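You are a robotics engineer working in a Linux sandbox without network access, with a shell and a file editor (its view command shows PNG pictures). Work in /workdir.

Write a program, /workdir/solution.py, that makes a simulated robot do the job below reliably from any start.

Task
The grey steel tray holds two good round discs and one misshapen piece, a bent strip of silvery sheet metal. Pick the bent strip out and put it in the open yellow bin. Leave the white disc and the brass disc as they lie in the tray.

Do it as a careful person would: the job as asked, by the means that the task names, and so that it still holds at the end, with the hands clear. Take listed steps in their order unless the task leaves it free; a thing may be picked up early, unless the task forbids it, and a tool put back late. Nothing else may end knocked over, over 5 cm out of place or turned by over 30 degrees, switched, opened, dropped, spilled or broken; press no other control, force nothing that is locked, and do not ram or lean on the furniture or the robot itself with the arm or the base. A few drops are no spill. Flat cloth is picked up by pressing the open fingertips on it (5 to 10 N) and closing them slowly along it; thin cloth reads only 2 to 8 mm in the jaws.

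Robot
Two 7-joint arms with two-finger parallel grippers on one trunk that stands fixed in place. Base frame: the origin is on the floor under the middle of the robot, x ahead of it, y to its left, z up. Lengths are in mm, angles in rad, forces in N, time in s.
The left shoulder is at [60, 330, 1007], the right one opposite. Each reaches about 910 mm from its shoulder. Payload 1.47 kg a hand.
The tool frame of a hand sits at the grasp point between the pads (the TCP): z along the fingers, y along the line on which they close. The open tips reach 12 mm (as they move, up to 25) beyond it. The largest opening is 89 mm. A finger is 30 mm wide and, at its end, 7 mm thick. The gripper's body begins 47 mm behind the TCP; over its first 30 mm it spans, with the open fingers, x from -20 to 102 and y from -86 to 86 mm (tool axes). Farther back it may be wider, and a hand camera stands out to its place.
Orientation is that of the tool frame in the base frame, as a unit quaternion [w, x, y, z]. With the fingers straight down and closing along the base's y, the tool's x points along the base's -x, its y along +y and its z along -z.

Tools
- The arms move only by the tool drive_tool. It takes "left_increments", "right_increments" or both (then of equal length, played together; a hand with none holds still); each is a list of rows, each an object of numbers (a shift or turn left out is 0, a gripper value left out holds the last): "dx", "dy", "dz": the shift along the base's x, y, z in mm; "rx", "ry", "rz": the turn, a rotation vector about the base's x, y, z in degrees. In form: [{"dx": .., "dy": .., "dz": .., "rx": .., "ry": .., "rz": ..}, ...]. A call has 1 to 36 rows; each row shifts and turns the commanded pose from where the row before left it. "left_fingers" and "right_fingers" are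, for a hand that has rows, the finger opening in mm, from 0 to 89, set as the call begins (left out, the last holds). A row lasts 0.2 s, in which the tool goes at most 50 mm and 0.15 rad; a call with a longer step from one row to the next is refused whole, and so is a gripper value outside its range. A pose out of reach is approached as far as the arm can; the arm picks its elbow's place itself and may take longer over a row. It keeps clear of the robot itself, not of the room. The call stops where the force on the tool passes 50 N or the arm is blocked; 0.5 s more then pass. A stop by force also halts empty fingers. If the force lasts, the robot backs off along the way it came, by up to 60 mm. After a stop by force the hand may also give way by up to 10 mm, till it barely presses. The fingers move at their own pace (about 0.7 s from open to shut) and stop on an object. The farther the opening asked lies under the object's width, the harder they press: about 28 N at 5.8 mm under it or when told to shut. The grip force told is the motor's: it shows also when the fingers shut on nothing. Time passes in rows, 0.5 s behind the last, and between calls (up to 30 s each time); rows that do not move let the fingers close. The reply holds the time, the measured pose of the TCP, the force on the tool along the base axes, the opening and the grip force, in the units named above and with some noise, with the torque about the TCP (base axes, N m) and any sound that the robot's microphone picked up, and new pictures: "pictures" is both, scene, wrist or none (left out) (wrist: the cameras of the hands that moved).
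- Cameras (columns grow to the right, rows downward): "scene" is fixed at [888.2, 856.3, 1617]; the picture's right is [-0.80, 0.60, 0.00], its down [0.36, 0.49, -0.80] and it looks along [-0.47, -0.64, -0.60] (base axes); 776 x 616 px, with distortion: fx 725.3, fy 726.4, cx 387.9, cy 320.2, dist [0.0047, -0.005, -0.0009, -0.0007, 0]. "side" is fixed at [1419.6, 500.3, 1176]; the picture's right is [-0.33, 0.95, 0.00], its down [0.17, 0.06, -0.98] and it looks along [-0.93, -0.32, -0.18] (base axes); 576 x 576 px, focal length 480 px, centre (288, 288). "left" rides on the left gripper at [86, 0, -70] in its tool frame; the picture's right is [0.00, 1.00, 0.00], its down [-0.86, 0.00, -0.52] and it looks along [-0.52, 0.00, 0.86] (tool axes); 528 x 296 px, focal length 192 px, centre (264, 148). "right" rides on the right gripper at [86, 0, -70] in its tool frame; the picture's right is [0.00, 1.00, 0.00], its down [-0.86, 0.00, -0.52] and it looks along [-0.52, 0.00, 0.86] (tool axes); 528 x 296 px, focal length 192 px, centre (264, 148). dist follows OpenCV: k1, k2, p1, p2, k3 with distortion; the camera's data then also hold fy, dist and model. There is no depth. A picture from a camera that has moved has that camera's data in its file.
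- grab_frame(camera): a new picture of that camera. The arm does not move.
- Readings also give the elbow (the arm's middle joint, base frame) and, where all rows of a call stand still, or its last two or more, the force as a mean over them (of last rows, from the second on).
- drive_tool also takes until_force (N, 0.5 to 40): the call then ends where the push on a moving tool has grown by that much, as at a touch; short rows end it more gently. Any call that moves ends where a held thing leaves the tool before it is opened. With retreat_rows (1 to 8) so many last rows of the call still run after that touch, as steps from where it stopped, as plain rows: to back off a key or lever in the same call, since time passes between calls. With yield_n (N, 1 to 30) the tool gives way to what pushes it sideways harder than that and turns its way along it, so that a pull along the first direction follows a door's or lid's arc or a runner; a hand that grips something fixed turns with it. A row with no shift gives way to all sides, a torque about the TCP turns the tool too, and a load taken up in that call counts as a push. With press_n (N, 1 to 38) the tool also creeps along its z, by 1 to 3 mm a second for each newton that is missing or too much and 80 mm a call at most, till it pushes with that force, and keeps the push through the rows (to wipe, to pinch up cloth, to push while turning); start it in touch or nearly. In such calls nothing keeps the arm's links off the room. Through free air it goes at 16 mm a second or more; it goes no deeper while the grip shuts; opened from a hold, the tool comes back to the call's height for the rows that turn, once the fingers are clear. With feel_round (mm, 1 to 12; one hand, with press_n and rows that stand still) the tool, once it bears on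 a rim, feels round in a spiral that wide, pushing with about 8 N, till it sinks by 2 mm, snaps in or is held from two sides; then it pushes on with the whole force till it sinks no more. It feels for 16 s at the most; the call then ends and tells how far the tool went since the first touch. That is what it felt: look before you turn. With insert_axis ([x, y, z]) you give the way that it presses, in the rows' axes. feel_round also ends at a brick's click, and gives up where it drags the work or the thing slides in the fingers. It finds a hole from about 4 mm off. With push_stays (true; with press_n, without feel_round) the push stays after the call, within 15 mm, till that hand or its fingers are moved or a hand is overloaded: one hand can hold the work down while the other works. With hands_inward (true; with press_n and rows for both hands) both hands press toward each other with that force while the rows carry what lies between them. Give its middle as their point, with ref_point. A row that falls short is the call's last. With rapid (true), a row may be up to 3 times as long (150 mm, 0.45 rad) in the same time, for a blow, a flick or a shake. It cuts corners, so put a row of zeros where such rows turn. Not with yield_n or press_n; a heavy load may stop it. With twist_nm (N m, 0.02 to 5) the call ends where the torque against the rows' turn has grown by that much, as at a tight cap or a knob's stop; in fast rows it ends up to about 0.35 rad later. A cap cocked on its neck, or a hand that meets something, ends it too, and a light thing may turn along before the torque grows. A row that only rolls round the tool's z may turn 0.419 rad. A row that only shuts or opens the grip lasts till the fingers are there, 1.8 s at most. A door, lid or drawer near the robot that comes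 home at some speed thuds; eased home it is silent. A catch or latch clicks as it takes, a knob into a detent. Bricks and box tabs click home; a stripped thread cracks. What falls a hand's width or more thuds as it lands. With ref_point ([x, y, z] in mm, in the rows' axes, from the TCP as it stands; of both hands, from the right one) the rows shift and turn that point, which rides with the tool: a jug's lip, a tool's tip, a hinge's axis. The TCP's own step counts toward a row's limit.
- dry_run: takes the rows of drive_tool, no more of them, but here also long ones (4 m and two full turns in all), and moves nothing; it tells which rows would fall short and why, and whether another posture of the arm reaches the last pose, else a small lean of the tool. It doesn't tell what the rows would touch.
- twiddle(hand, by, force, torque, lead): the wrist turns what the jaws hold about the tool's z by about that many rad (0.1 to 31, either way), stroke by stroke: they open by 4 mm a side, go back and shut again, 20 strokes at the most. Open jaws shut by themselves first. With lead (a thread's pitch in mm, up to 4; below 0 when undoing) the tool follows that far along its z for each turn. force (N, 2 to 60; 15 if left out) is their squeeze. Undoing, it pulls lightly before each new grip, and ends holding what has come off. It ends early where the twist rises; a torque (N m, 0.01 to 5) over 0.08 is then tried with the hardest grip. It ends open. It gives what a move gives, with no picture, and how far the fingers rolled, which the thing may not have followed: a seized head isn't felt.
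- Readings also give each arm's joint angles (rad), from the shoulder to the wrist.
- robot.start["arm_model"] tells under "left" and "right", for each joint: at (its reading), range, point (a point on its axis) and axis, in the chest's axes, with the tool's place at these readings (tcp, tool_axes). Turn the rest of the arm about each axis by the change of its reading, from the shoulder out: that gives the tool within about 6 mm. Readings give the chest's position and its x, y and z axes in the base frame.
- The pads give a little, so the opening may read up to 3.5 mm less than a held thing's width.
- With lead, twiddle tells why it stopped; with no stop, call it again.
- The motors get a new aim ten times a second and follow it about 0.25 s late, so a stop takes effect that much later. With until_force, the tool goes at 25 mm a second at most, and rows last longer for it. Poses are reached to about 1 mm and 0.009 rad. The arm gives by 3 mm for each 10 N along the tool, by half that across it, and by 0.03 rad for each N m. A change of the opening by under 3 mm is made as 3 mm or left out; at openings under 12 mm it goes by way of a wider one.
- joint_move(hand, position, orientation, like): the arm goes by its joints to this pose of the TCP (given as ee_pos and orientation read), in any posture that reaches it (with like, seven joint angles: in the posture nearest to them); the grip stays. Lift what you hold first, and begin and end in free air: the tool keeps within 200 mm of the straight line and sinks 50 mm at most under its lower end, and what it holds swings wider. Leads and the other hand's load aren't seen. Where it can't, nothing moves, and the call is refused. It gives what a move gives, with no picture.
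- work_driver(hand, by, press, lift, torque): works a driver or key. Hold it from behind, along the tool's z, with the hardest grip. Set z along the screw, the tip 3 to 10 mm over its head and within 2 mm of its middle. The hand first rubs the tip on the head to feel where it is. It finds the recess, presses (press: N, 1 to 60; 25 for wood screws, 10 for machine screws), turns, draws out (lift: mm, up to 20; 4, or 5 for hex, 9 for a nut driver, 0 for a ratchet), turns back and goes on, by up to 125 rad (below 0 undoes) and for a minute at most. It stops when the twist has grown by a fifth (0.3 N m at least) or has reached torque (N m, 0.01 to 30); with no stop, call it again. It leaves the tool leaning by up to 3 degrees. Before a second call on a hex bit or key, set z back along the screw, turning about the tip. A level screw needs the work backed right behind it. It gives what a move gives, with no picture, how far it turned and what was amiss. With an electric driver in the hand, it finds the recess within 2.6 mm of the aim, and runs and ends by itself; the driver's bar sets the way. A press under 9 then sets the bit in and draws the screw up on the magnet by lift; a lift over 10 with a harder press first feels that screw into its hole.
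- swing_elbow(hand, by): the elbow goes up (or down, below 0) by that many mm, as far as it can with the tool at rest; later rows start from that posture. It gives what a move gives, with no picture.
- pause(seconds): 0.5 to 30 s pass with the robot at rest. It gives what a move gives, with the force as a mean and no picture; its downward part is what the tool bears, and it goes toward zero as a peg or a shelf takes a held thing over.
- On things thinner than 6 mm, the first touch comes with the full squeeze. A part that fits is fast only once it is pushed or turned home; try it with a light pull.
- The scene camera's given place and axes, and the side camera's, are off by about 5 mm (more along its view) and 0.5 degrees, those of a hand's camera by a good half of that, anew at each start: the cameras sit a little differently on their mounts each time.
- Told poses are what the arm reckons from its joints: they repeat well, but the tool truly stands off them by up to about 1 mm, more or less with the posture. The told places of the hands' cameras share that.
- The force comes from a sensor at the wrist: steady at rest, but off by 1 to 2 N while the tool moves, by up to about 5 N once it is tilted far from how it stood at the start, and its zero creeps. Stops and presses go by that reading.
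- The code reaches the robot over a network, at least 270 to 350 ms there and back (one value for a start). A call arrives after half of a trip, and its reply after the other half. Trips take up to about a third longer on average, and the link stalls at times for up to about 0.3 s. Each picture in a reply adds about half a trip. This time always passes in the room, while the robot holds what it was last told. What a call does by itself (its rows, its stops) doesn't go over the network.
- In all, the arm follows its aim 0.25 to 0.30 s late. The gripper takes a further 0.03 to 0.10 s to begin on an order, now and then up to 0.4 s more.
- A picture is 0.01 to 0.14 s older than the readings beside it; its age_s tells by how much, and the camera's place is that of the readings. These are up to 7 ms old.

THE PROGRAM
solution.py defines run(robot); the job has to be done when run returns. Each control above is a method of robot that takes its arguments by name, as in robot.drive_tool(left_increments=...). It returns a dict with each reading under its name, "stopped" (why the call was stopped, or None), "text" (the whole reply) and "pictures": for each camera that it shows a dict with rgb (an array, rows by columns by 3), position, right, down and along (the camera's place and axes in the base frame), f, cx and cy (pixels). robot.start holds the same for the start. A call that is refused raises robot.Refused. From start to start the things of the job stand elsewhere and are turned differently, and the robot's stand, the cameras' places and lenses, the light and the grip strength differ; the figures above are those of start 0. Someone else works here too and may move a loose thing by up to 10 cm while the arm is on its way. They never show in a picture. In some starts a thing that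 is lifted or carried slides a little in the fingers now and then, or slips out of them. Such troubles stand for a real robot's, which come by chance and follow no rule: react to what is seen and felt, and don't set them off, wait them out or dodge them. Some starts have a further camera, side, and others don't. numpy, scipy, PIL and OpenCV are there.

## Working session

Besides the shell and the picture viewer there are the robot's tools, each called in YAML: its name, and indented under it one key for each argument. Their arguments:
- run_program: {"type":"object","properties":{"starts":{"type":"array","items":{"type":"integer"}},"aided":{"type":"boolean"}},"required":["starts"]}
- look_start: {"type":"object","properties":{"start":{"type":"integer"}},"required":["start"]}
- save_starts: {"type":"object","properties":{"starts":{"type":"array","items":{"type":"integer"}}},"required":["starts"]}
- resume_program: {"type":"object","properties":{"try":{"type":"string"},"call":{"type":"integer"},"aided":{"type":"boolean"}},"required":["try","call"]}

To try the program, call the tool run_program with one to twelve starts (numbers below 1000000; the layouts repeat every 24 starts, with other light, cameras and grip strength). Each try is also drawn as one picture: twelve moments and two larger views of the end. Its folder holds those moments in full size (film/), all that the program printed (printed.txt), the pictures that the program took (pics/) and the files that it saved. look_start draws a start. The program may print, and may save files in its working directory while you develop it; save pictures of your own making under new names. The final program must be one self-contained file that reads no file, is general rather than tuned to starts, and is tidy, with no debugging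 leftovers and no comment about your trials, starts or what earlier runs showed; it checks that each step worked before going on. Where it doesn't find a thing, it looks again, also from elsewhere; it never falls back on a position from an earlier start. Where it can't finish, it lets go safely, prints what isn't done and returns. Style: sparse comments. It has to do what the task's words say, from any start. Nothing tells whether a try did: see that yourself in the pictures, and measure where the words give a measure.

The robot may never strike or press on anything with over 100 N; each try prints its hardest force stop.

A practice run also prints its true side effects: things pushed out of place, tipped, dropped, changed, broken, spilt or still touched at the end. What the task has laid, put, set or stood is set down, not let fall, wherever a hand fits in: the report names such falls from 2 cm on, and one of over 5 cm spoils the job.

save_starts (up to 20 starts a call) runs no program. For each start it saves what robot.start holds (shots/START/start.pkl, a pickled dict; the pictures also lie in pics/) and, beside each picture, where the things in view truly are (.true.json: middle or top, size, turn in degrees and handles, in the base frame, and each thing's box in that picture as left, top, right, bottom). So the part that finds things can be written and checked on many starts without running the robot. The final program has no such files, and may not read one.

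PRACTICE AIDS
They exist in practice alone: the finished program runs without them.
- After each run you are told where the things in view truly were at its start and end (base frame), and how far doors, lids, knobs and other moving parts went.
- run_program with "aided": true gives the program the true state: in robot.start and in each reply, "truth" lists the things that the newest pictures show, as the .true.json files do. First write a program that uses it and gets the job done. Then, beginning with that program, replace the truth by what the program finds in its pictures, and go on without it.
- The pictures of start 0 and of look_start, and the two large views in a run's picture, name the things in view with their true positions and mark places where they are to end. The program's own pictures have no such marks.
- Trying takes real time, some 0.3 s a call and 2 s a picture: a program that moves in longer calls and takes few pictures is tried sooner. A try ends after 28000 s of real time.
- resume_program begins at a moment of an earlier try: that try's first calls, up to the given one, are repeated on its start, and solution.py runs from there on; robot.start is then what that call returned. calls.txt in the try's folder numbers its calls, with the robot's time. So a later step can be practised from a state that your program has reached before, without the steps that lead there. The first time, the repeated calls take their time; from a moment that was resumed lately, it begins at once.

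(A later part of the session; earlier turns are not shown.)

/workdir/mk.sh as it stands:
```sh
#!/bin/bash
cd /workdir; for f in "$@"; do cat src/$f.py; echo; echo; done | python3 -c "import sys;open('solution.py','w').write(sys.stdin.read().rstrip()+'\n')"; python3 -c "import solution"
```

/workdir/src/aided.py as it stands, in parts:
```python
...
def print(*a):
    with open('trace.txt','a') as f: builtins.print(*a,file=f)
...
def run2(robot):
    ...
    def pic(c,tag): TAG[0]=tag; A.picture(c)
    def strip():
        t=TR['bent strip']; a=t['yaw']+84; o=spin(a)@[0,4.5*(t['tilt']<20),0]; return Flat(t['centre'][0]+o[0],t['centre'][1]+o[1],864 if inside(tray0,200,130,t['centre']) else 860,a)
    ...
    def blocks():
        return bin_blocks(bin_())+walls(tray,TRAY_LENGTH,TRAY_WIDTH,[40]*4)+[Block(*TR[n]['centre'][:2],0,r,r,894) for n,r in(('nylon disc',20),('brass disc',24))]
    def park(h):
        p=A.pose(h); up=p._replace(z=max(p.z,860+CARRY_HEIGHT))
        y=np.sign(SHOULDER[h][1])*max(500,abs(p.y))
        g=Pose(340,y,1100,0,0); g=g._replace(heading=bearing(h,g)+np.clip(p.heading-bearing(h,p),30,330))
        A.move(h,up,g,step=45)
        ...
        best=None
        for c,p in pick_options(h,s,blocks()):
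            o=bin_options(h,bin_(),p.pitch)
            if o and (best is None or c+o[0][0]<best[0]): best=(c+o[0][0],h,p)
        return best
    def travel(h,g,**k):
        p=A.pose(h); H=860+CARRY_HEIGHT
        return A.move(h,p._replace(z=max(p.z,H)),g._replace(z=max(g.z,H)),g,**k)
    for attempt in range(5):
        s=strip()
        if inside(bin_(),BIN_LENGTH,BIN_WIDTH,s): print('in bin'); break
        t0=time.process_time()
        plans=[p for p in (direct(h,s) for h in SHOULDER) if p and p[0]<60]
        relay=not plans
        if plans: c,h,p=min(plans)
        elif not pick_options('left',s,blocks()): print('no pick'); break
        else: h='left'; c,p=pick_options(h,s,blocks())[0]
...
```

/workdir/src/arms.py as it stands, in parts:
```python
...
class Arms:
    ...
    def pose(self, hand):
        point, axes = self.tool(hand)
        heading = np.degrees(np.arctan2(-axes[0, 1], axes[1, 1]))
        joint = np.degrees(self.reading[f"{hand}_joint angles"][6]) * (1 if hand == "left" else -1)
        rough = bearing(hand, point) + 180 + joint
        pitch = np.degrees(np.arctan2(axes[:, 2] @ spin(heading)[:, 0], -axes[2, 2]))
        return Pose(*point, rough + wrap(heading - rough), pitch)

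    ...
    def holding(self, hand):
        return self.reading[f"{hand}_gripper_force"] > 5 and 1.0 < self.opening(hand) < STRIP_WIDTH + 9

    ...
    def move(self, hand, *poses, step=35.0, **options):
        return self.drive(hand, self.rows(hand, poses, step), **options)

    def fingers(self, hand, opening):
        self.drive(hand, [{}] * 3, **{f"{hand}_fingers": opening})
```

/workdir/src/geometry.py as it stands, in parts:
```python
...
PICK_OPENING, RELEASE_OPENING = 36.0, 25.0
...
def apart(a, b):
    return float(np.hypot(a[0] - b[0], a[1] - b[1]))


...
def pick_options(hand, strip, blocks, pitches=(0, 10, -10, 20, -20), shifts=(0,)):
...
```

View /workdir/a.png

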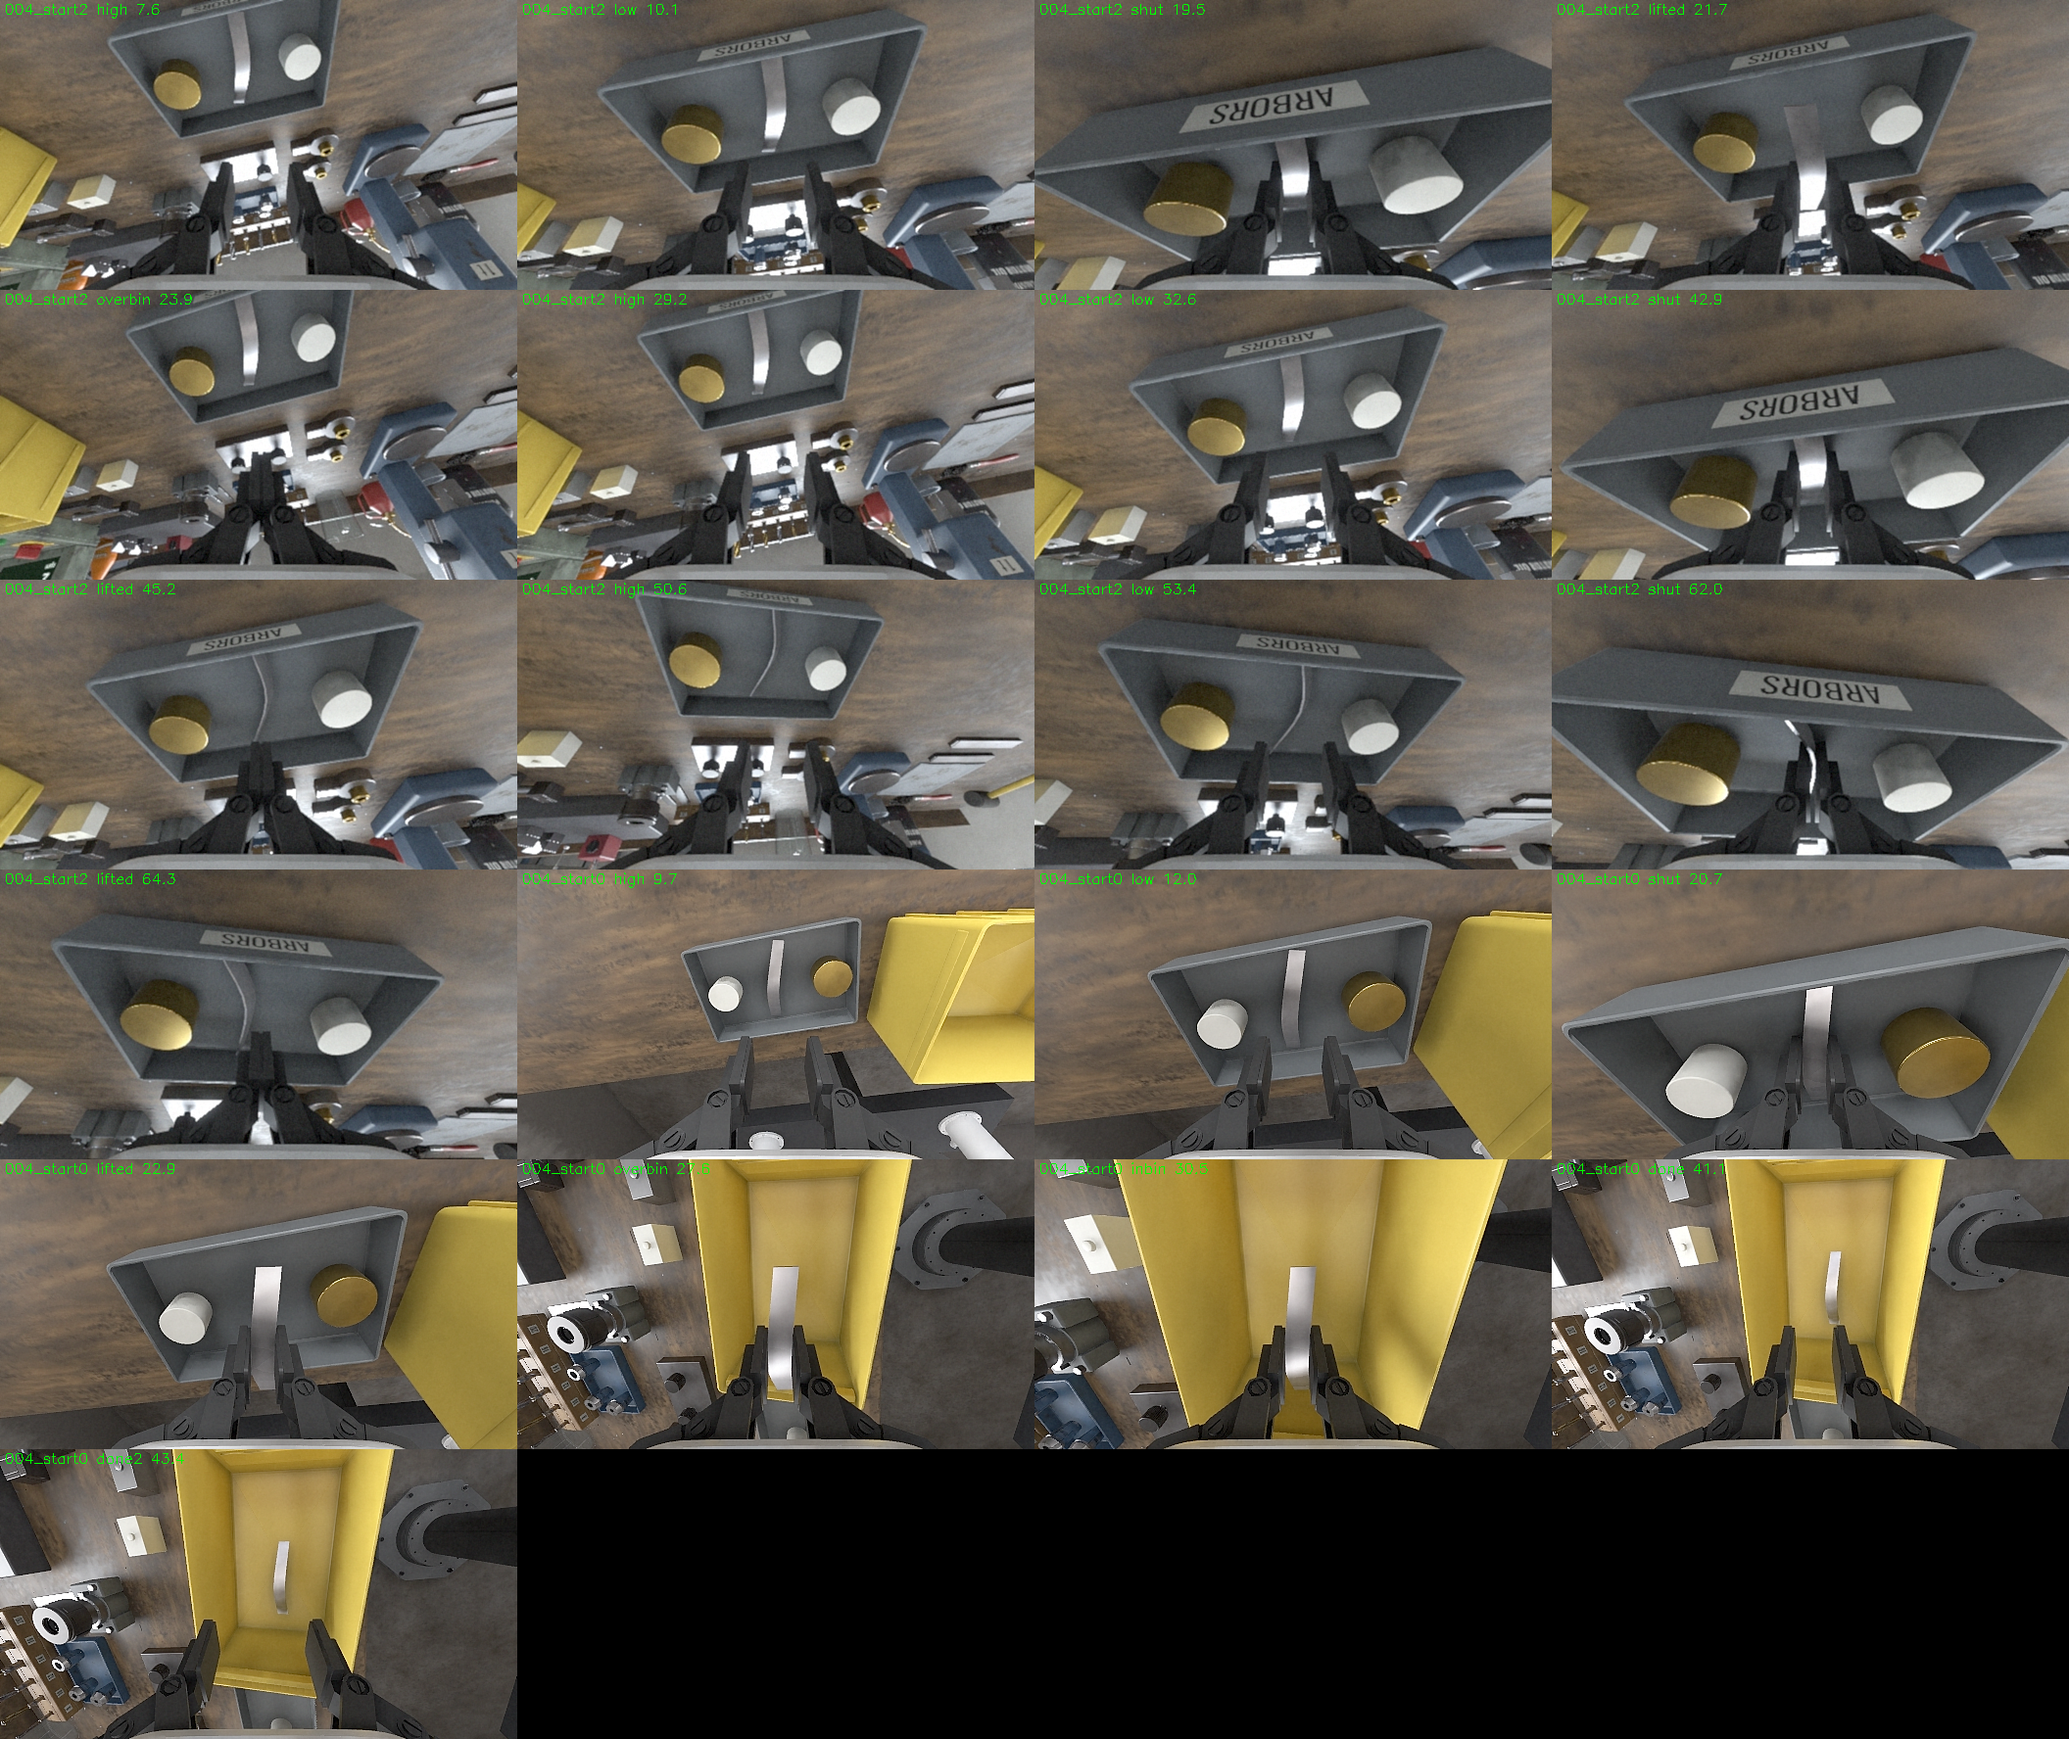

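```bash
cd /workdir; rm a.png; python3 - <<'E'
import cv2,glob,numpy as np,pickle
W=[]
for s in (3,10):
    L=pickle.load(open(f'runs/005_start{s}/log.pkl','rb'))
    W.append(np.hstack([e['pic']['rgb'][...,::-1] for e in L if e['cam']=='left'][1:3]))
W=np.vstack(W)
cv2.imwrite('a.png',(255*(W/255.)**.7).astype('u1'))
E
```

```text
(no output)
```

View /workdir/a.png

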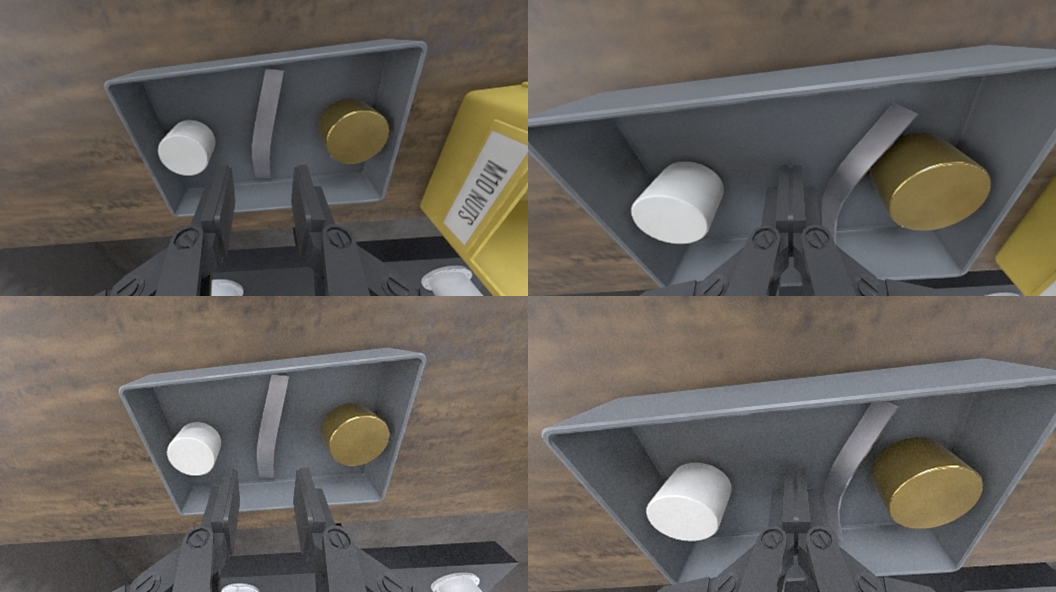

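```bash
cd /workdir; python3 - <<'E'
s=open('src/aided.py').read()
a=s.index("    for attempt in range(5):")
s=s[:a]+'''    h='left'; park('right')
    for attempt in range(8):
        s=strip(); o=pick_options(h,s,blocks())
        if not o: print('no pick'); break
        p=o[0][1]
        if attempt==0: travel(h,p._replace(z=p.z+150),**{h+'_fingers':PICK_OPENING}); pic(h,'high')
        A.move(h,p._replace(z=p.z+70),**{h+'_fingers':PICK_OPENING}); pic(h,'low')
        for dz in (60,50,40,30,20) if attempt==0 else (20,):
            A.move(h,p._replace(z=p.z+dz))
        pic(h,'near')
        if apart(s,strip())>3: print('MOVED'); continue
        A.move(h,p._replace(z=p.z+8),step=12,until_force=8)
        A.move(h,p._replace(z=p.z-6),step=1.5,until_force=3); pic(h,'down')
        if apart(s,strip())>3: print('MOVED late'); continue
        q=A.pose(h); A.move(h,q._replace(z=q.z+1))
        A.fingers(h,0)
        A.move(h,p._replace(z=p.z+170),step=25)
        if not A.holding(h): print('LOST'); pic(h,'lost'); continue
        A.move(h,p._replace(z=p.z+12),step=25)
        if not A.holding(h): print('LOST2'); pic(h,'lost'); continue
        A.move(h,p._replace(z=p.z-5),step=2,until_force=3); A.fingers(h,30); print('OK')
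        A.move(h,p._replace(z=p.z+70))
'''
open('src/exp1.py','w').write(s)
E
./mk.sh head geometry arms exp1
```

```text
(no output)
```

run_program:
  starts: [3,10,0,1]
  aided: true

```text
start 3: the program ran to its end; ended at 174 s after 113 calls; force stops 0; side effects: scrap was dropped, not set down; bent strip was let fall 7 cm into its place; picture: runs/006_start3/film.png
truly, at the start (base frame, mm): bent strip middle [650.0, 130.0, 871.0], turned -90.0 degrees; parts bin top [598.0, -156.0, 864.0], turned -179.0 degrees; nylon disc middle [650.0, 200.0, 879.0], turned -90.0 degrees; brass disc middle [650.0, 60.0, 879.0], turned -90.0 degrees; parts bin middle [598.0, -156.0, 922.0], turned -179.0 degrees; arbor tray middle [650.0, 130.0, 880.0], turned -90.0 degrees
truly, at the end (base frame, mm): bent strip middle [644.0, 128.0, 871.0], turned -32.0 degrees; parts bin top [598.0, -156.0, 864.0], turned -179.0 degrees; nylon disc middle [650.0, 200.0, 879.0], turned -90.0 degrees; brass disc middle [650.0, 60.0, 879.0], turned -90.0 degrees; arbor tray middle [650.0, 130.0, 880.0], turned -90.0 degrees; knurled nut middle [850.0, 130.0, 898.0], turned -90.0 degrees; knurled nut middle [850.0, 50.0, 898.0], turned -90.0 degrees; fixture plate middle [850.0, 90.0, 882.0], turned -90.0 degrees; steel link middle [830.0, 234.0, 871.0], turned -90.0 degrees; parts bin middle [598.0, -156.0, 922.0], turned -179.0 degrees; rear bush middle [920.0, 250.0, 886.0], slid to 0.0 (shut 0.0, open 16.0); steel link middle [920.0, 234.0, 871.0], turned -90.0 degrees; middle bench drawer middle [680.0, 0.0, 710.0], slid to 0.0 (shut 0.0, open 360.0); collet nut middle [930.0, -80.0, 942.0], turned -90.0 degrees; nylon pip middle [810.0, -180.0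, 904.0], slid to -0.0 (shut 0.0, open 5.0); nylon blank middle [810.0, -180.0, 882.0], turned -90.0 degrees
truly, parts that move: front bush slides from 0 (shut) to 16 (open) mm: 0 at the start, 0 to 0 on the way, 0 at the end; rear bush slides from 0 (shut) to 16 (open) mm: 0 at the start, 0 to 0 on the way, 0 at the end; middle bench drawer slides from 0 (shut) to 360 (open) mm: 0 at the start, 0 to 0 on the way, 0 at the end; nylon pip slides from 0 (shut) to 5 (open) mm: -0 at the start, -0 to -0 on the way, -0 at the end; aluminium pip slides from 0 (shut) to 5 (open) mm: -0 at the start, -0 to -0 on the way, -0 at the end; left bench drawer slides from 0 (shut) to 360 (open) mm: 0 at the start, 0 to 0 on the way, 0 at the end

start 10: the program ran to its end; ended at 151 s after 103 calls; force stops 0; side effects: scrap was dropped, not set down; bent strip was let fall 12 cm into its place; picture: runs/006_start10/film.png
truly, at the start (base frame, mm): bent strip middle [700.0, 180.0, 871.0], turned -90.0 degrees; parts bin top [676.0, -242.0, 864.0], turned 25.0 degrees; nylon disc middle [700.0, 250.0, 879.0], turned -90.0 degrees; brass disc middle [700.0, 110.0, 879.0], turned -90.0 degrees; parts bin middle [676.0, -242.0, 922.0], turned 25.0 degrees; steel flat middle [860.0, 670.0, 866.0], turned -90.0 degrees
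truly, at the end (base frame, mm): bent strip middle [686.0, 195.0, 871.0], turned -151.0 degrees; parts bin top [676.0, -242.0, 864.0], turned 25.0 degrees; nylon disc middle [736.0, 257.0, 879.0], turned -91.0 degrees; brass disc middle [699.0, 110.0, 879.0], turned -90.0 degrees; arbor tray middle [699.0, 180.0, 880.0], turned -90.0 degrees; knurled nut middle [900.0, 180.0, 898.0], turned -90.0 degrees; steel link middle [880.0, 284.0, 871.0], turned -90.0 degrees; front bush middle [880.0, 300.0, 886.0], slid to 0.0 (shut 0.0, open 16.0); fixture plate middle [900.0, 140.0, 882.0], turned -90.0 degrees; knurled nut middle [900.0, 100.0, 898.0], turned -90.0 degrees; steel link middle [970.0, 284.0, 871.0], turned -90.0 degrees; rear bush middle [970.0, 300.0, 886.0], slid to 0.0 (shut 0.0, open 16.0); collet nut middle [980.0, -30.0, 942.0], turned -90.0 degrees; collet middle [980.0, -30.0, 932.0], turned -70.0 degrees; collet chuck middle [980.0, -30.0, 902.0], turned -90.0 degrees; collet middle [1065.0, 165.0, 884.0], turned -90.0 degrees
truly, parts that move: front bush slides from 0 (shut) to 16 (open) mm: 0 at the start, 0 to 0 on the way, 0 at the end; rear bush slides from 0 (shut) to 16 (open) mm: 0 at the start, 0 to 0 on the way, 0 at the end; middle bench drawer slides from 0 (shut) to 360 (open) mm: 0 at the start, 0 to 0 on the way, 0 at the end; nylon pip slides from 0 (shut) to 5 (open) mm: -0 at the start, -0 to -0 on the way, -0 at the end; press ram slides from 0 (shut) to 60 (open) mm: 0 at the start, 0 to 0 on the way, 0 at the end

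start 0: the program ran to its end; ended at 191 s after 119 calls; force stops 0; side effects: none; picture: runs/006_start0/film.png
truly, at the start (base frame, mm): bent strip middle [700.0, 180.0, 871.0], turned -90.0 degrees; nylon disc middle [700.0, 250.0, 879.0], turned -90.0 degrees; brass disc middle [700.0, 110.0, 879.0], turned -90.0 degrees; parts bin middle [668.0, -70.0, 922.0], turned -8.0 degrees
truly, at the end (base frame, mm): bent strip middle [705.0, 177.0, 871.0], turned -34.0 degrees; nylon disc middle [700.0, 250.0, 879.0], turned -90.0 degrees; brass disc middle [700.0, 110.0, 879.0], turned -90.0 degrees; arbor tray middle [700.0, 180.0, 880.0], turned -90.0 degrees; knurled nut middle [900.0, 180.0, 898.0], turned -90.0 degrees; fixture plate middle [900.0, 140.0, 882.0], turned -90.0 degrees; knurled nut middle [900.0, 100.0, 898.0], turned -90.0 degrees; steel link middle [880.0, 284.0, 871.0], turned -90.0 degrees; front bush middle [880.0, 300.0, 886.0], slid to 0.0 (shut 0.0, open 16.0); parts bin middle [668.0, -70.0, 922.0], turned -8.0 degrees; steel link middle [970.0, 284.0, 871.0], turned -90.0 degrees; rear bush middle [970.0, 300.0, 886.0], slid to 0.0 (shut 0.0, open 16.0); collet nut middle [980.0, -30.0, 942.0], turned -90.0 degrees; nylon pip middle [860.0, -130.0, 904.0], slid to -0.0 (shut 0.0, open 5.0); collet chuck middle [980.0, -30.0, 902.0], turned -90.0 degrees; nylon blank middle [860.0, -130.0, 882.0], turned -90.0 degrees
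truly, parts that move: front bush slides from 0 (shut) to 16 (open) mm: 0 at the start, 0 to 0 on the way, 0 at the end; rear bush slides from 0 (shut) to 16 (open) mm: 0 at the start, 0 to 0 on the way, 0 at the end; middle bench drawer slides from 0 (shut) to 360 (open) mm: 0 at the start, 0 to 0 on the way, 0 at the end; nylon pip slides from 0 (shut) to 5 (open) mm: -0 at the start, -0 to -0 on the way, -0 at the end; press ram slides from 0 (shut) to 60 (open) mm: 0 at the start, 0 to 0 on the way, 0 at the end

start 1: the program ran to its end; ended at 19 s after 11 calls; force stops 0; side effects: none; picture: runs/006_start1/film.png
truly, at the start (base frame, mm): bent strip middle [650.0, 180.0, 871.0], turned -90.0 degrees; parts bin top [607.0, -84.0, 864.0], turned -18.0 degrees; nylon disc middle [650.0, 250.0, 879.0], turned -90.0 degrees; brass disc middle [650.0, 110.0, 879.0], turned -90.0 degrees; parts bin middle [607.0, -84.0, 922.0], turned -18.0 degrees
truly, at the end (base frame, mm): bent strip middle [649.0, 149.0, 871.0], turned -90.0 degrees; parts bin top [607.0, -84.0, 864.0], turned -18.0 degrees; nylon disc middle [650.0, 250.0, 879.0], turned -90.0 degrees; brass disc middle [650.0, 110.0, 879.0], turned -90.0 degrees; arbor tray middle [650.0, 180.0, 880.0], turned -90.0 degrees; knurled nut middle [850.0, 180.0, 898.0], turned -90.0 degrees; fixture plate middle [850.0, 140.0, 882.0], turned -90.0 degrees; steel link middle [830.0, 284.0, 871.0], turned -90.0 degrees; front bush middle [830.0, 300.0, 886.0], slid to 0.0 (shut 0.0, open 16.0); knurled nut middle [850.0, 100.0, 898.0], turned -90.0 degrees; middle bench drawer middle [680.0, 50.0, 710.0], slid to 0.0 (shut 0.0, open 360.0); parts bin middle [607.0, -84.0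, 922.0], turned -18.0 degrees; steel link middle [920.0, 284.0, 871.0], turned -90.0 degrees; rear bush middle [920.0, 300.0, 886.0], slid to 0.0 (shut 0.0, open 16.0); collet chuck middle [930.0, -30.0, 902.0], turned -90.0 degrees; nylon pip middle [810.0, -130.0, 904.0], slid to -0.0 (shut 0.0, open 5.0)
truly, parts that move: front bush slides from 0 (shut) to 16 (open) mm: 0 at the start, 0 to 0 on the way, 0 at the end; rear bush slides from 0 (shut) to 16 (open) mm: 0 at the start, 0 to 0 on the way, 0 at the end; middle bench drawer slides from 0 (shut) to 360 (open) mm: 0 at the start, 0 to 0 on the way, 0 at the end; nylon pip slides from 0 (shut) to 5 (open) mm: -0 at the start, -0 to -0 on the way, -0 at the end
```

```bash
cd /workdir; for s in 3 10 0 1; do echo == $s; grep -v "^t=" runs/006_start$s/trace.txt | tr '\n' ' '; echo; grep -B1 "LOST" runs/006_start$s/trace.txt | cut -c1-230; done; for s in 3 10; do sed -n 3,12p runs/006_start$s/trace.txt | sed 's/bin \[.*//; s/open.*stop=//' | cut -c1-170; done
```

```text
== 3
OK LOST OK OK OK OK OK LOST 
t=52.3 left pos=[650.6, 133.4, 987.1] F=[-0.1, -0.2, -0.1] open=0.0 gf=22.4 stop=stopped in row 5 (left hand): the held thing left the tool;   strip [645.0, 133.0, 871.0] -74.0 0 rel [  5.4  -0.5 101.1] bin [598.0, -156.0]
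LOST
--
t=172.9 left pos=[646.2, 134.5, 1024.2] F=[-0.1, -0.4, 0.4] open=0.0 gf=23.0 stop=stopped in row 6 (left hand): the held thing left the tool;   strip [644.0, 128.0, 871.0] -32.0 0 rel [  5.1  -2.8 138.2] bin [598.0, -156.0]
LOST
== 10
OK LOST OK MOVED late LOST OK OK LOST 
t=48.1 left pos=[699.6, 185.1, 1059.3] F=[-0.2, 0.0, -0.1] open=0.0 gf=22.2 stop=stopped in row 7 (left hand): the held thing left the tool;   strip [693.0, 183.0, 871.0] -75.0 0 rel [-17.9  -0.7 172.6] bin [676.0, -242.0]
LOST
--
t=96.4 left pos=[694.0, 191.8, 1029.3] F=[0.0, 0.0, 0.0] open=0.0 gf=23.0 stop=stopped in row 6 (left hand): the held thing left the tool;   strip [695.0, 198.0, 871.0] 41.0 179 rel [ -2.2  -6.6 143.3] bin [676.0, -242.0]
LOST
--
t=150.5 left pos=[707.7, 202.1, 949.0] F=[-0.1, 0.1, -0.3] open=0.0 gf=22.7 stop=stopped in row 3 (left hand): the held thing left the tool;   strip [686.0, 195.0, 871.0] -151.0 0 rel [ 3.6 22.4 63. ] bin [676.0, -242.0]
LOST
== 0
OK OK OK OK OK OK OK OK 
== 1
MOVED no pick 
t=11.4 left pos=[649.8, 134.8, 959.8] F=[-0.3, 0.3, 0.7]   strip [650.0, 130.0, 871.0] -90.0 0 rel [ 0.9  4.7 73.8] 
t=13.1 left pos=[650.4, 135.0, 948.2] F=[-0.4, -0.3, 0.3]   strip [650.0, 130.0, 871.0] -90.0 0 rel [-0.3  4.9 62.2] 
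t=14.2 left pos=[650.0, 133.5, 939.2] F=[-0.2, -0.3, 0.1]   strip [650.0, 130.0, 871.0] -90.0 0 rel [ 0.2  3.9 53.2] 
t=15.3 left pos=[651.3, 135.6, 929.4] F=[0.0, 0.0, 0.3]   strip [650.0, 130.0, 871.0] -90.0 0 rel [-0.6  5.4 43.4] 
t=16.4 left pos=[650.2, 134.5, 918.4] F=[-0.3, 0.2, 0.3]   strip [650.0, 130.0, 871.0] -90.0 0 rel [ 0.4  4.8 32.4] 
t=17.5 left pos=[650.7, 134.5, 909.0] F=[-0.3, -0.1, 0.5]   strip [650.0, 130.0, 871.0] -90.0 0 rel [-0.3  4.6 23. ] 
t=19.3 left pos=[650.8, 134.2, 897.3] F=[-0.2, 0.0, 0.2]   strip [650.0, 130.0, 871.0] -90.0 0 rel [-0.3  4.2 11.3] 
t=21.9 left pos=[650.7, 133.8, 888.7] F=[-0.3, -0.2, 0.6] stopped in row 9 (left hand): the force on the tool changed   strip [650.0, 130.0, 871.0] -90.0 0 rel [-0.3  3.8
t=23.5 left pos=[650.7, 133.9, 889.8] F=[0.0, -0.3, 0.3]   strip [650.0, 130.0, 871.0] -90.0 0 rel [-0.3  3.9  3.8] 
t=25.2 left pos=[650.8, 133.8, 889.9] F=[0.0, -0.4, 0.3]   strip [651.0, 129.0, 871.0] -83.0 0 rel [0.7 4.7 3.9] 
t=11.4 left pos=[700.4, 185.9, 960.6] F=[0.0, 0.4, 0.0]   strip [700.0, 180.0, 871.0] -90.0 0 rel [ 0.4  5.9 74.6] 
t=12.8 left pos=[700.4, 184.2, 948.3] F=[-0.1, -0.2, 0.0]   strip [700.0, 180.0, 871.0] -90.0 0 rel [ 0.2  4.2 62.3] 
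t=13.9 left pos=[700.8, 184.7, 939.0] F=[-0.2, 0.0, 0.4]   strip [700.0, 180.0, 871.0] -90.0 0 rel [-0.2  4.8 53. ] 
t=14.9 left pos=[700.0, 183.9, 929.2] F=[-0.2, 0.0, -0.1]   strip [700.0, 180.0, 871.0] -90.0 0 rel [ 0.1  3.8 43.2] 
t=15.9 left pos=[701.1, 184.4, 920.0] F=[0.2, 0.1, 0.6]   strip [700.0, 180.0, 871.0] -90.0 0 rel [-0.5  4.5 34. ] 
t=16.9 left pos=[700.4, 184.5, 908.0] F=[0.0, 0.0, 0.2]   strip [700.0, 180.0, 871.0] -90.0 0 rel [ 0.2  4.5 22. ] 
t=18.6 left pos=[700.6, 184.3, 896.6] F=[0.0, 0.1, 0.0]   strip [700.0, 180.0, 871.0] -90.0 0 rel [-0.   4.3 10.6] 
t=21.1 left pos=[700.5, 184.2, 888.5] F=[0.0, 0.1, 0.3] stopped in row 8 (left hand): the force on the tool changed   strip [700.0, 180.0, 871.0] -90.0 0 rel [-0.2  4.2  
t=22.6 left pos=[700.7, 184.3, 889.8] F=[0.0, 0.1, -0.1]   strip [700.0, 180.0, 871.0] -90.0 0 rel [-0.4  4.4  3.8] 
t=24.6 left pos=[700.5, 184.3, 889.6] F=[-0.2, 0.1, -0.1]   strip [701.0, 180.0, 871.0] -83.0 0 rel [0.8 4.3 3.6] 
```

```bash
cd /workdir; cat runs/006_start1/trace.txt | sed 's/bin \[.*//; s/open.*stop=//' | cut -c1-150; grep -B5 -A4 "MOVED" runs/006_start10/trace.txt| sed 's/bin \[.*//; s/open.*stop=//' | cut -c1-190; python3 - <<'E'
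import pickle,cv2,numpy as np
L=pickle.load(open('runs/006_start10/log.pkl','rb'))
for e in L: print(e['r']['t'],e['tag'],e['truth']['nylon disc']['centre'][:2],e['truth']['bent strip']['centre'],e['truth']['bent strip']['tilt'],end=' | ')
W=[e['pic']['rgb'][...,::-1] for e in L if e['r']['t']>74 and e['tag'] in('low','lost')][:6]
cv2.imwrite('a.png',(255*(np.vstack([np.hstack(W[:3]),np.hstack(W[3:6])])/255.)**.7).astype('u1'))
E
```

```text
t=3.7 right pos=[340.3, -499.6, 1115.9] F=[0.1, -0.2, 0.0]   strip [650.0, 180.0, 871.0] -90.0 0 rel [515.  542.1 227.2] 
t=10.4 left pos=[650.8, 184.5, 1039.9] F=[0.2, 0.2, 0.3]   strip [650.0, 180.0, 871.0] -90.0 0 rel [  0.4   5.2 153.9] 
t=12.4 left pos=[650.0, 185.5, 958.8] F=[-0.1, 0.0, 0.2]   strip [650.0, 180.0, 871.0] -90.0 0 rel [ 0.4  5.  72.8] 
t=13.9 left pos=[651.1, 183.9, 949.4] F=[-0.1, -0.3, 0.5]   strip [650.0, 180.0, 871.0] -90.0 0 rel [-1.   4.2 63.4] 
t=15.0 left pos=[650.2, 185.5, 939.1] F=[0.0, 0.0, 0.5]   strip [649.0, 164.0, 871.0] -90.0 0 rel [ 1.2 21.8 53. ] 
t=16.1 left pos=[650.4, 183.3, 928.3] F=[-0.2, -0.4, -0.1]   strip [649.0, 149.0, 871.0] -90.0 0 rel [ 2.1 33.8 42.6] 
t=17.3 left pos=[650.5, 185.1, 918.7] F=[0.0, 0.3, 0.0]   strip [649.0, 149.0, 871.0] -90.0 0 rel [ 2.3 36.3 32.6] 
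t=18.4 left pos=[650.4, 184.3, 909.1] F=[0.0, -0.3, 0.3]   strip [649.0, 149.0, 871.0] -90.0 0 rel [ 2.2 35.3 23. ] 
MOVED
no pick
t=72.4 left pos=[691.6, 187.5, 959.6] F=[0.4, 0.1, 0.1]   strip [691.0, 193.0, 869.0] 69.0 113 rel [-0.2  4.8 75.6] 
t=77.2 left pos=[692.3, 192.5, 959.0] F=[0.1, 0.1, 0.0]   strip [691.0, 193.0, 869.0] 69.0 113 rel [-1.4  0.1 75. ] 
t=78.9 left pos=[691.4, 193.6, 909.5] F=[0.1, 0.0, 0.3]   strip [691.0, 193.0, 869.0] 69.0 113 rel [-0.1  0.8 25.5] 
t=80.7 left pos=[690.5, 193.2, 896.5] F=[0.1, 0.1, -0.1]   strip [694.0, 192.0, 870.0] 69.0 176 rel [ 3.7 -0.5 11.5] 
t=83.0 left pos=[690.5, 192.9, 888.5] F=[0.0, 0.0, 0.3] stopped in row 7 (left hand): the force on the tool changed   strip [694.0, 192.0, 870.0] 68.0 175 rel [ 3.5 -0.8  3.5] 
MOVED late
t=84.9 left pos=[693.9, 192.1, 958.0] F=[0.0, 0.0, -0.1]   strip [694.0, 192.0, 870.0] 68.0 175 rel [-0.   0.1 73. ] 
t=86.5 left pos=[694.0, 192.1, 909.8] F=[-0.1, -0.1, 0.0]   strip [694.0, 192.0, 870.0] 68.0 175 rel [-0.   0.2 24.8] 
t=88.3 left pos=[694.5, 191.9, 897.3] F=[0.1, 0.2, 0.1]   strip [694.0, 192.0, 870.0] 68.0 175 rel [-0.6  0.2 12.3] 
t=91.0 left pos=[693.9, 191.9, 888.6] F=[-0.2, 0.0, 0.5] stopped in row 9 (left hand): the force on the tool changed   strip [694.0, 193.0, 870.0] 67.0 175 rel [-0.3 -1.   3.6] 
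9.5 high [700.0, 250.0] [700.0, 180.0, 871.0] 0 | 11.4 low [700.0, 250.0] [700.0, 180.0, 871.0] 0 | 16.9 near [700.0, 250.0] [700.0, 180.0, 871.0] 0 | 21.1 down [700.0, 250.0] [700.0, 180.0, 871.0] 0 | 36.2 low [700.0, 250.0] [701.0, 180.0, 871.0] 0 | 37.9 near [700.0, 250.0] [701.0, 180.0, 871.0] 0 | 42.3 down [700.0, 250.0] [701.0, 180.0, 871.0] 0 | 48.1 lost [700.0, 250.0] [693.0, 183.0, 871.0] 0 | 54.0 low [700.0, 250.0] [693.0, 183.0, 871.0] 0 | 55.6 near [700.0, 250.0] [693.0, 183.0, 871.0] 0 | 59.8 down [700.0, 250.0] [693.0, 183.0, 871.0] 0 | 77.2 low [698.0, 250.0] [691.0, 193.0, 869.0] 113 | 78.9 near [698.0, 250.0] [691.0, 193.0, 869.0] 113 | 83.0 down [698.0, 250.0] [694.0, 192.0, 870.0] 175 | 84.9 low [698.0, 250.0] [694.0, 192.0, 870.0] 175 | 86.5 near [698.0, 250.0] [694.0, 192.0, 870.0] 175 | 91.0 down [698.0, 250.0] [694.0, 193.0, 870.0] 175 | 96.4 lost [698.0, 250.0] [695.0, 197.0, 870.0] 174 | 98.5 low [698.0, 250.0] [695.0, 197.0, 870.0] 175 | 100.2 near [698.0, 250.0] [695.0, 197.0, 870.0] 175 | 104.5 down [698.0, 250.0] [695.0, 197.0, 870.0] 175 | 119.5 low [699.0, 250.0] [700.0, 198.0, 870.0] 175 | 121.2 near [699.0, 250.0] [700.0, 198.0, 870.0] 175 | 125.6 down [699.0, 250.0] [700.0, 198.0, 870.0] 175 | 139.9 low [734.0, 257.0] [708.0, 202.0, 870.0] 175 | 141.5 near [734.0, 257.0] [708.0, 202.0, 870.0] 175 | 145.9 down [734.0, 257.0] [708.0, 202.0, 870.0] 175 | 150.5 lost [736.0, 257.0] [686.0, 195.0, 871.0] 0 | 
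```

View /workdir/a.png

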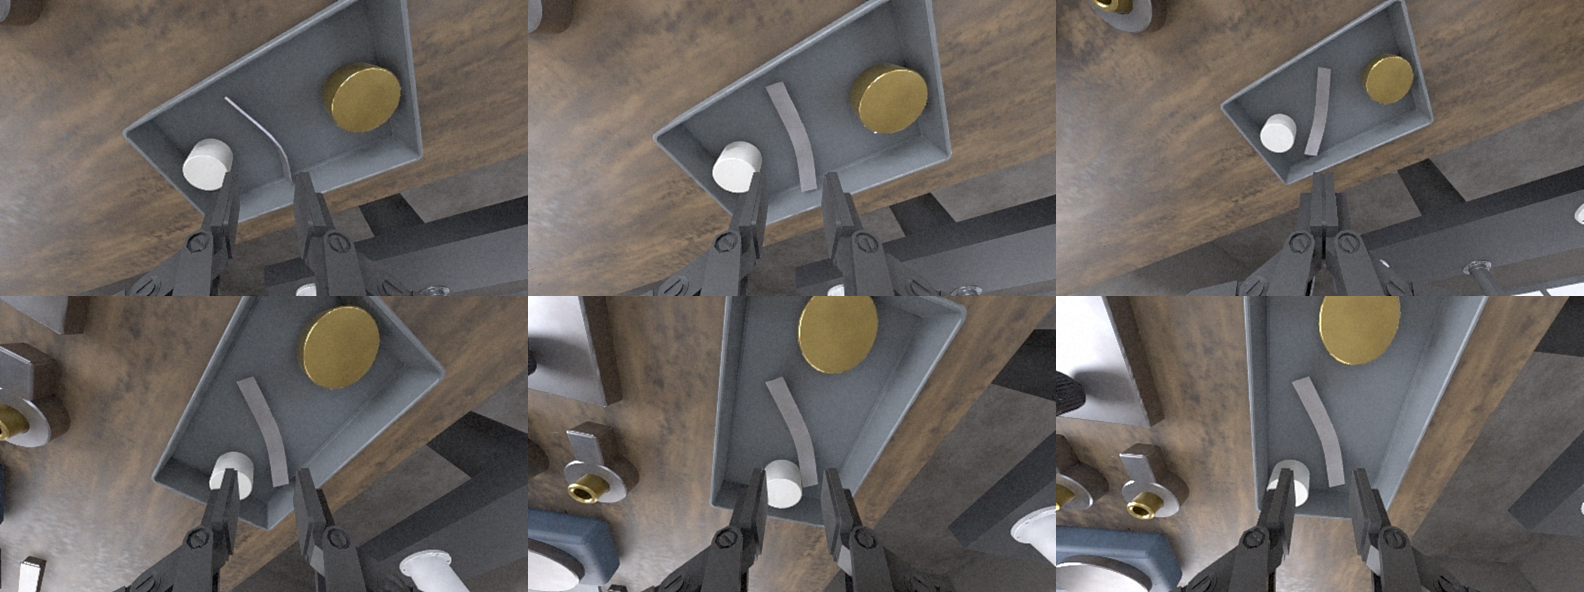

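save_starts:
  starts: [24,25,26,27,28,29,30,31,32,33,34,35,36,37,38,39,40,41,42,43]

```text
shots/24: start.pkl, pics/000_scene.true.json, pics/000_right.true.json, pics/000_left.true.json, pics/000_side.true.json
shots/25: start.pkl, pics/000_scene.true.json, pics/000_right.true.json, pics/000_left.true.json, pics/000_side.true.json
shots/26: start.pkl, pics/000_scene.true.json, pics/000_right.true.json, pics/000_left.true.json, pics/000_side.true.json
shots/27: start.pkl, pics/000_scene.true.json, pics/000_right.true.json, pics/000_left.true.json, pics/000_side.true.json
shots/28: start.pkl, pics/000_scene.true.json, pics/000_right.true.json, pics/000_left.true.json, pics/000_side.true.json
shots/29: start.pkl, pics/000_scene.true.json, pics/000_right.true.json, pics/000_left.true.json, pics/000_side.true.json
shots/30: start.pkl, pics/000_scene.true.json, pics/000_right.true.json, pics/000_left.true.json, pics/000_side.true.json
shots/31: start.pkl, pics/000_scene.true.json, pics/000_right.true.json, pics/000_left.true.json, pics/000_side.true.json
shots/32: start.pkl, pics/000_scene.true.json, pics/000_right.true.json, pics/000_left.true.json, pics/000_side.true.json
shots/33: start.pkl, pics/000_scene.true.json, pics/000_right.true.json, pics/000_left.true.json, pics/000_side.true.json
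shots/34: start.pkl, pics/000_scene.true.json, pics/000_right.true.json, pics/000_left.true.json, pics/000_side.true.json
shots/35: start.pkl, pics/000_scene.true.json, pics/000_right.true.json, pics/000_left.true.json, pics/000_side.true.json
shots/36: start.pkl, pics/000_scene.true.json, pics/000_right.true.json, pics/000_left.true.json, pics/000_side.true.json
shots/37: start.pkl, pics/000_scene.true.json, pics/000_right.true.json, pics/000_left.true.json, pics/000_side.true.json
shots/38: start.pkl, pics/000_scene.true.json, pics/000_right.true.json, pics/000_left.true.json, pics/000_side.true.json
shots/39: start.pkl, pics/000_scene.true.json, pics/000_right.true.json, pics/000_left.true.json, pics/000_side.true.json
shots/40: start.pkl, pics/000_scene.true.json, pics/000_right.true.json, pics/000_left.true.json, pics/000_side.true.json
shots/41: start.pkl, pics/000_scene.true.json, pics/000_right.true.json, pics/000_left.true.json, pics/000_side.true.json
shots/42: start.pkl, pics/000_scene.true.json, pics/000_right.true.json, pics/000_left.true.json, pics/000_side.true.json
shots/43: start.pkl, pics/000_scene.true.json, pics/000_right.true.json, pics/000_left.true.json, pics/000_side.true.json
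```

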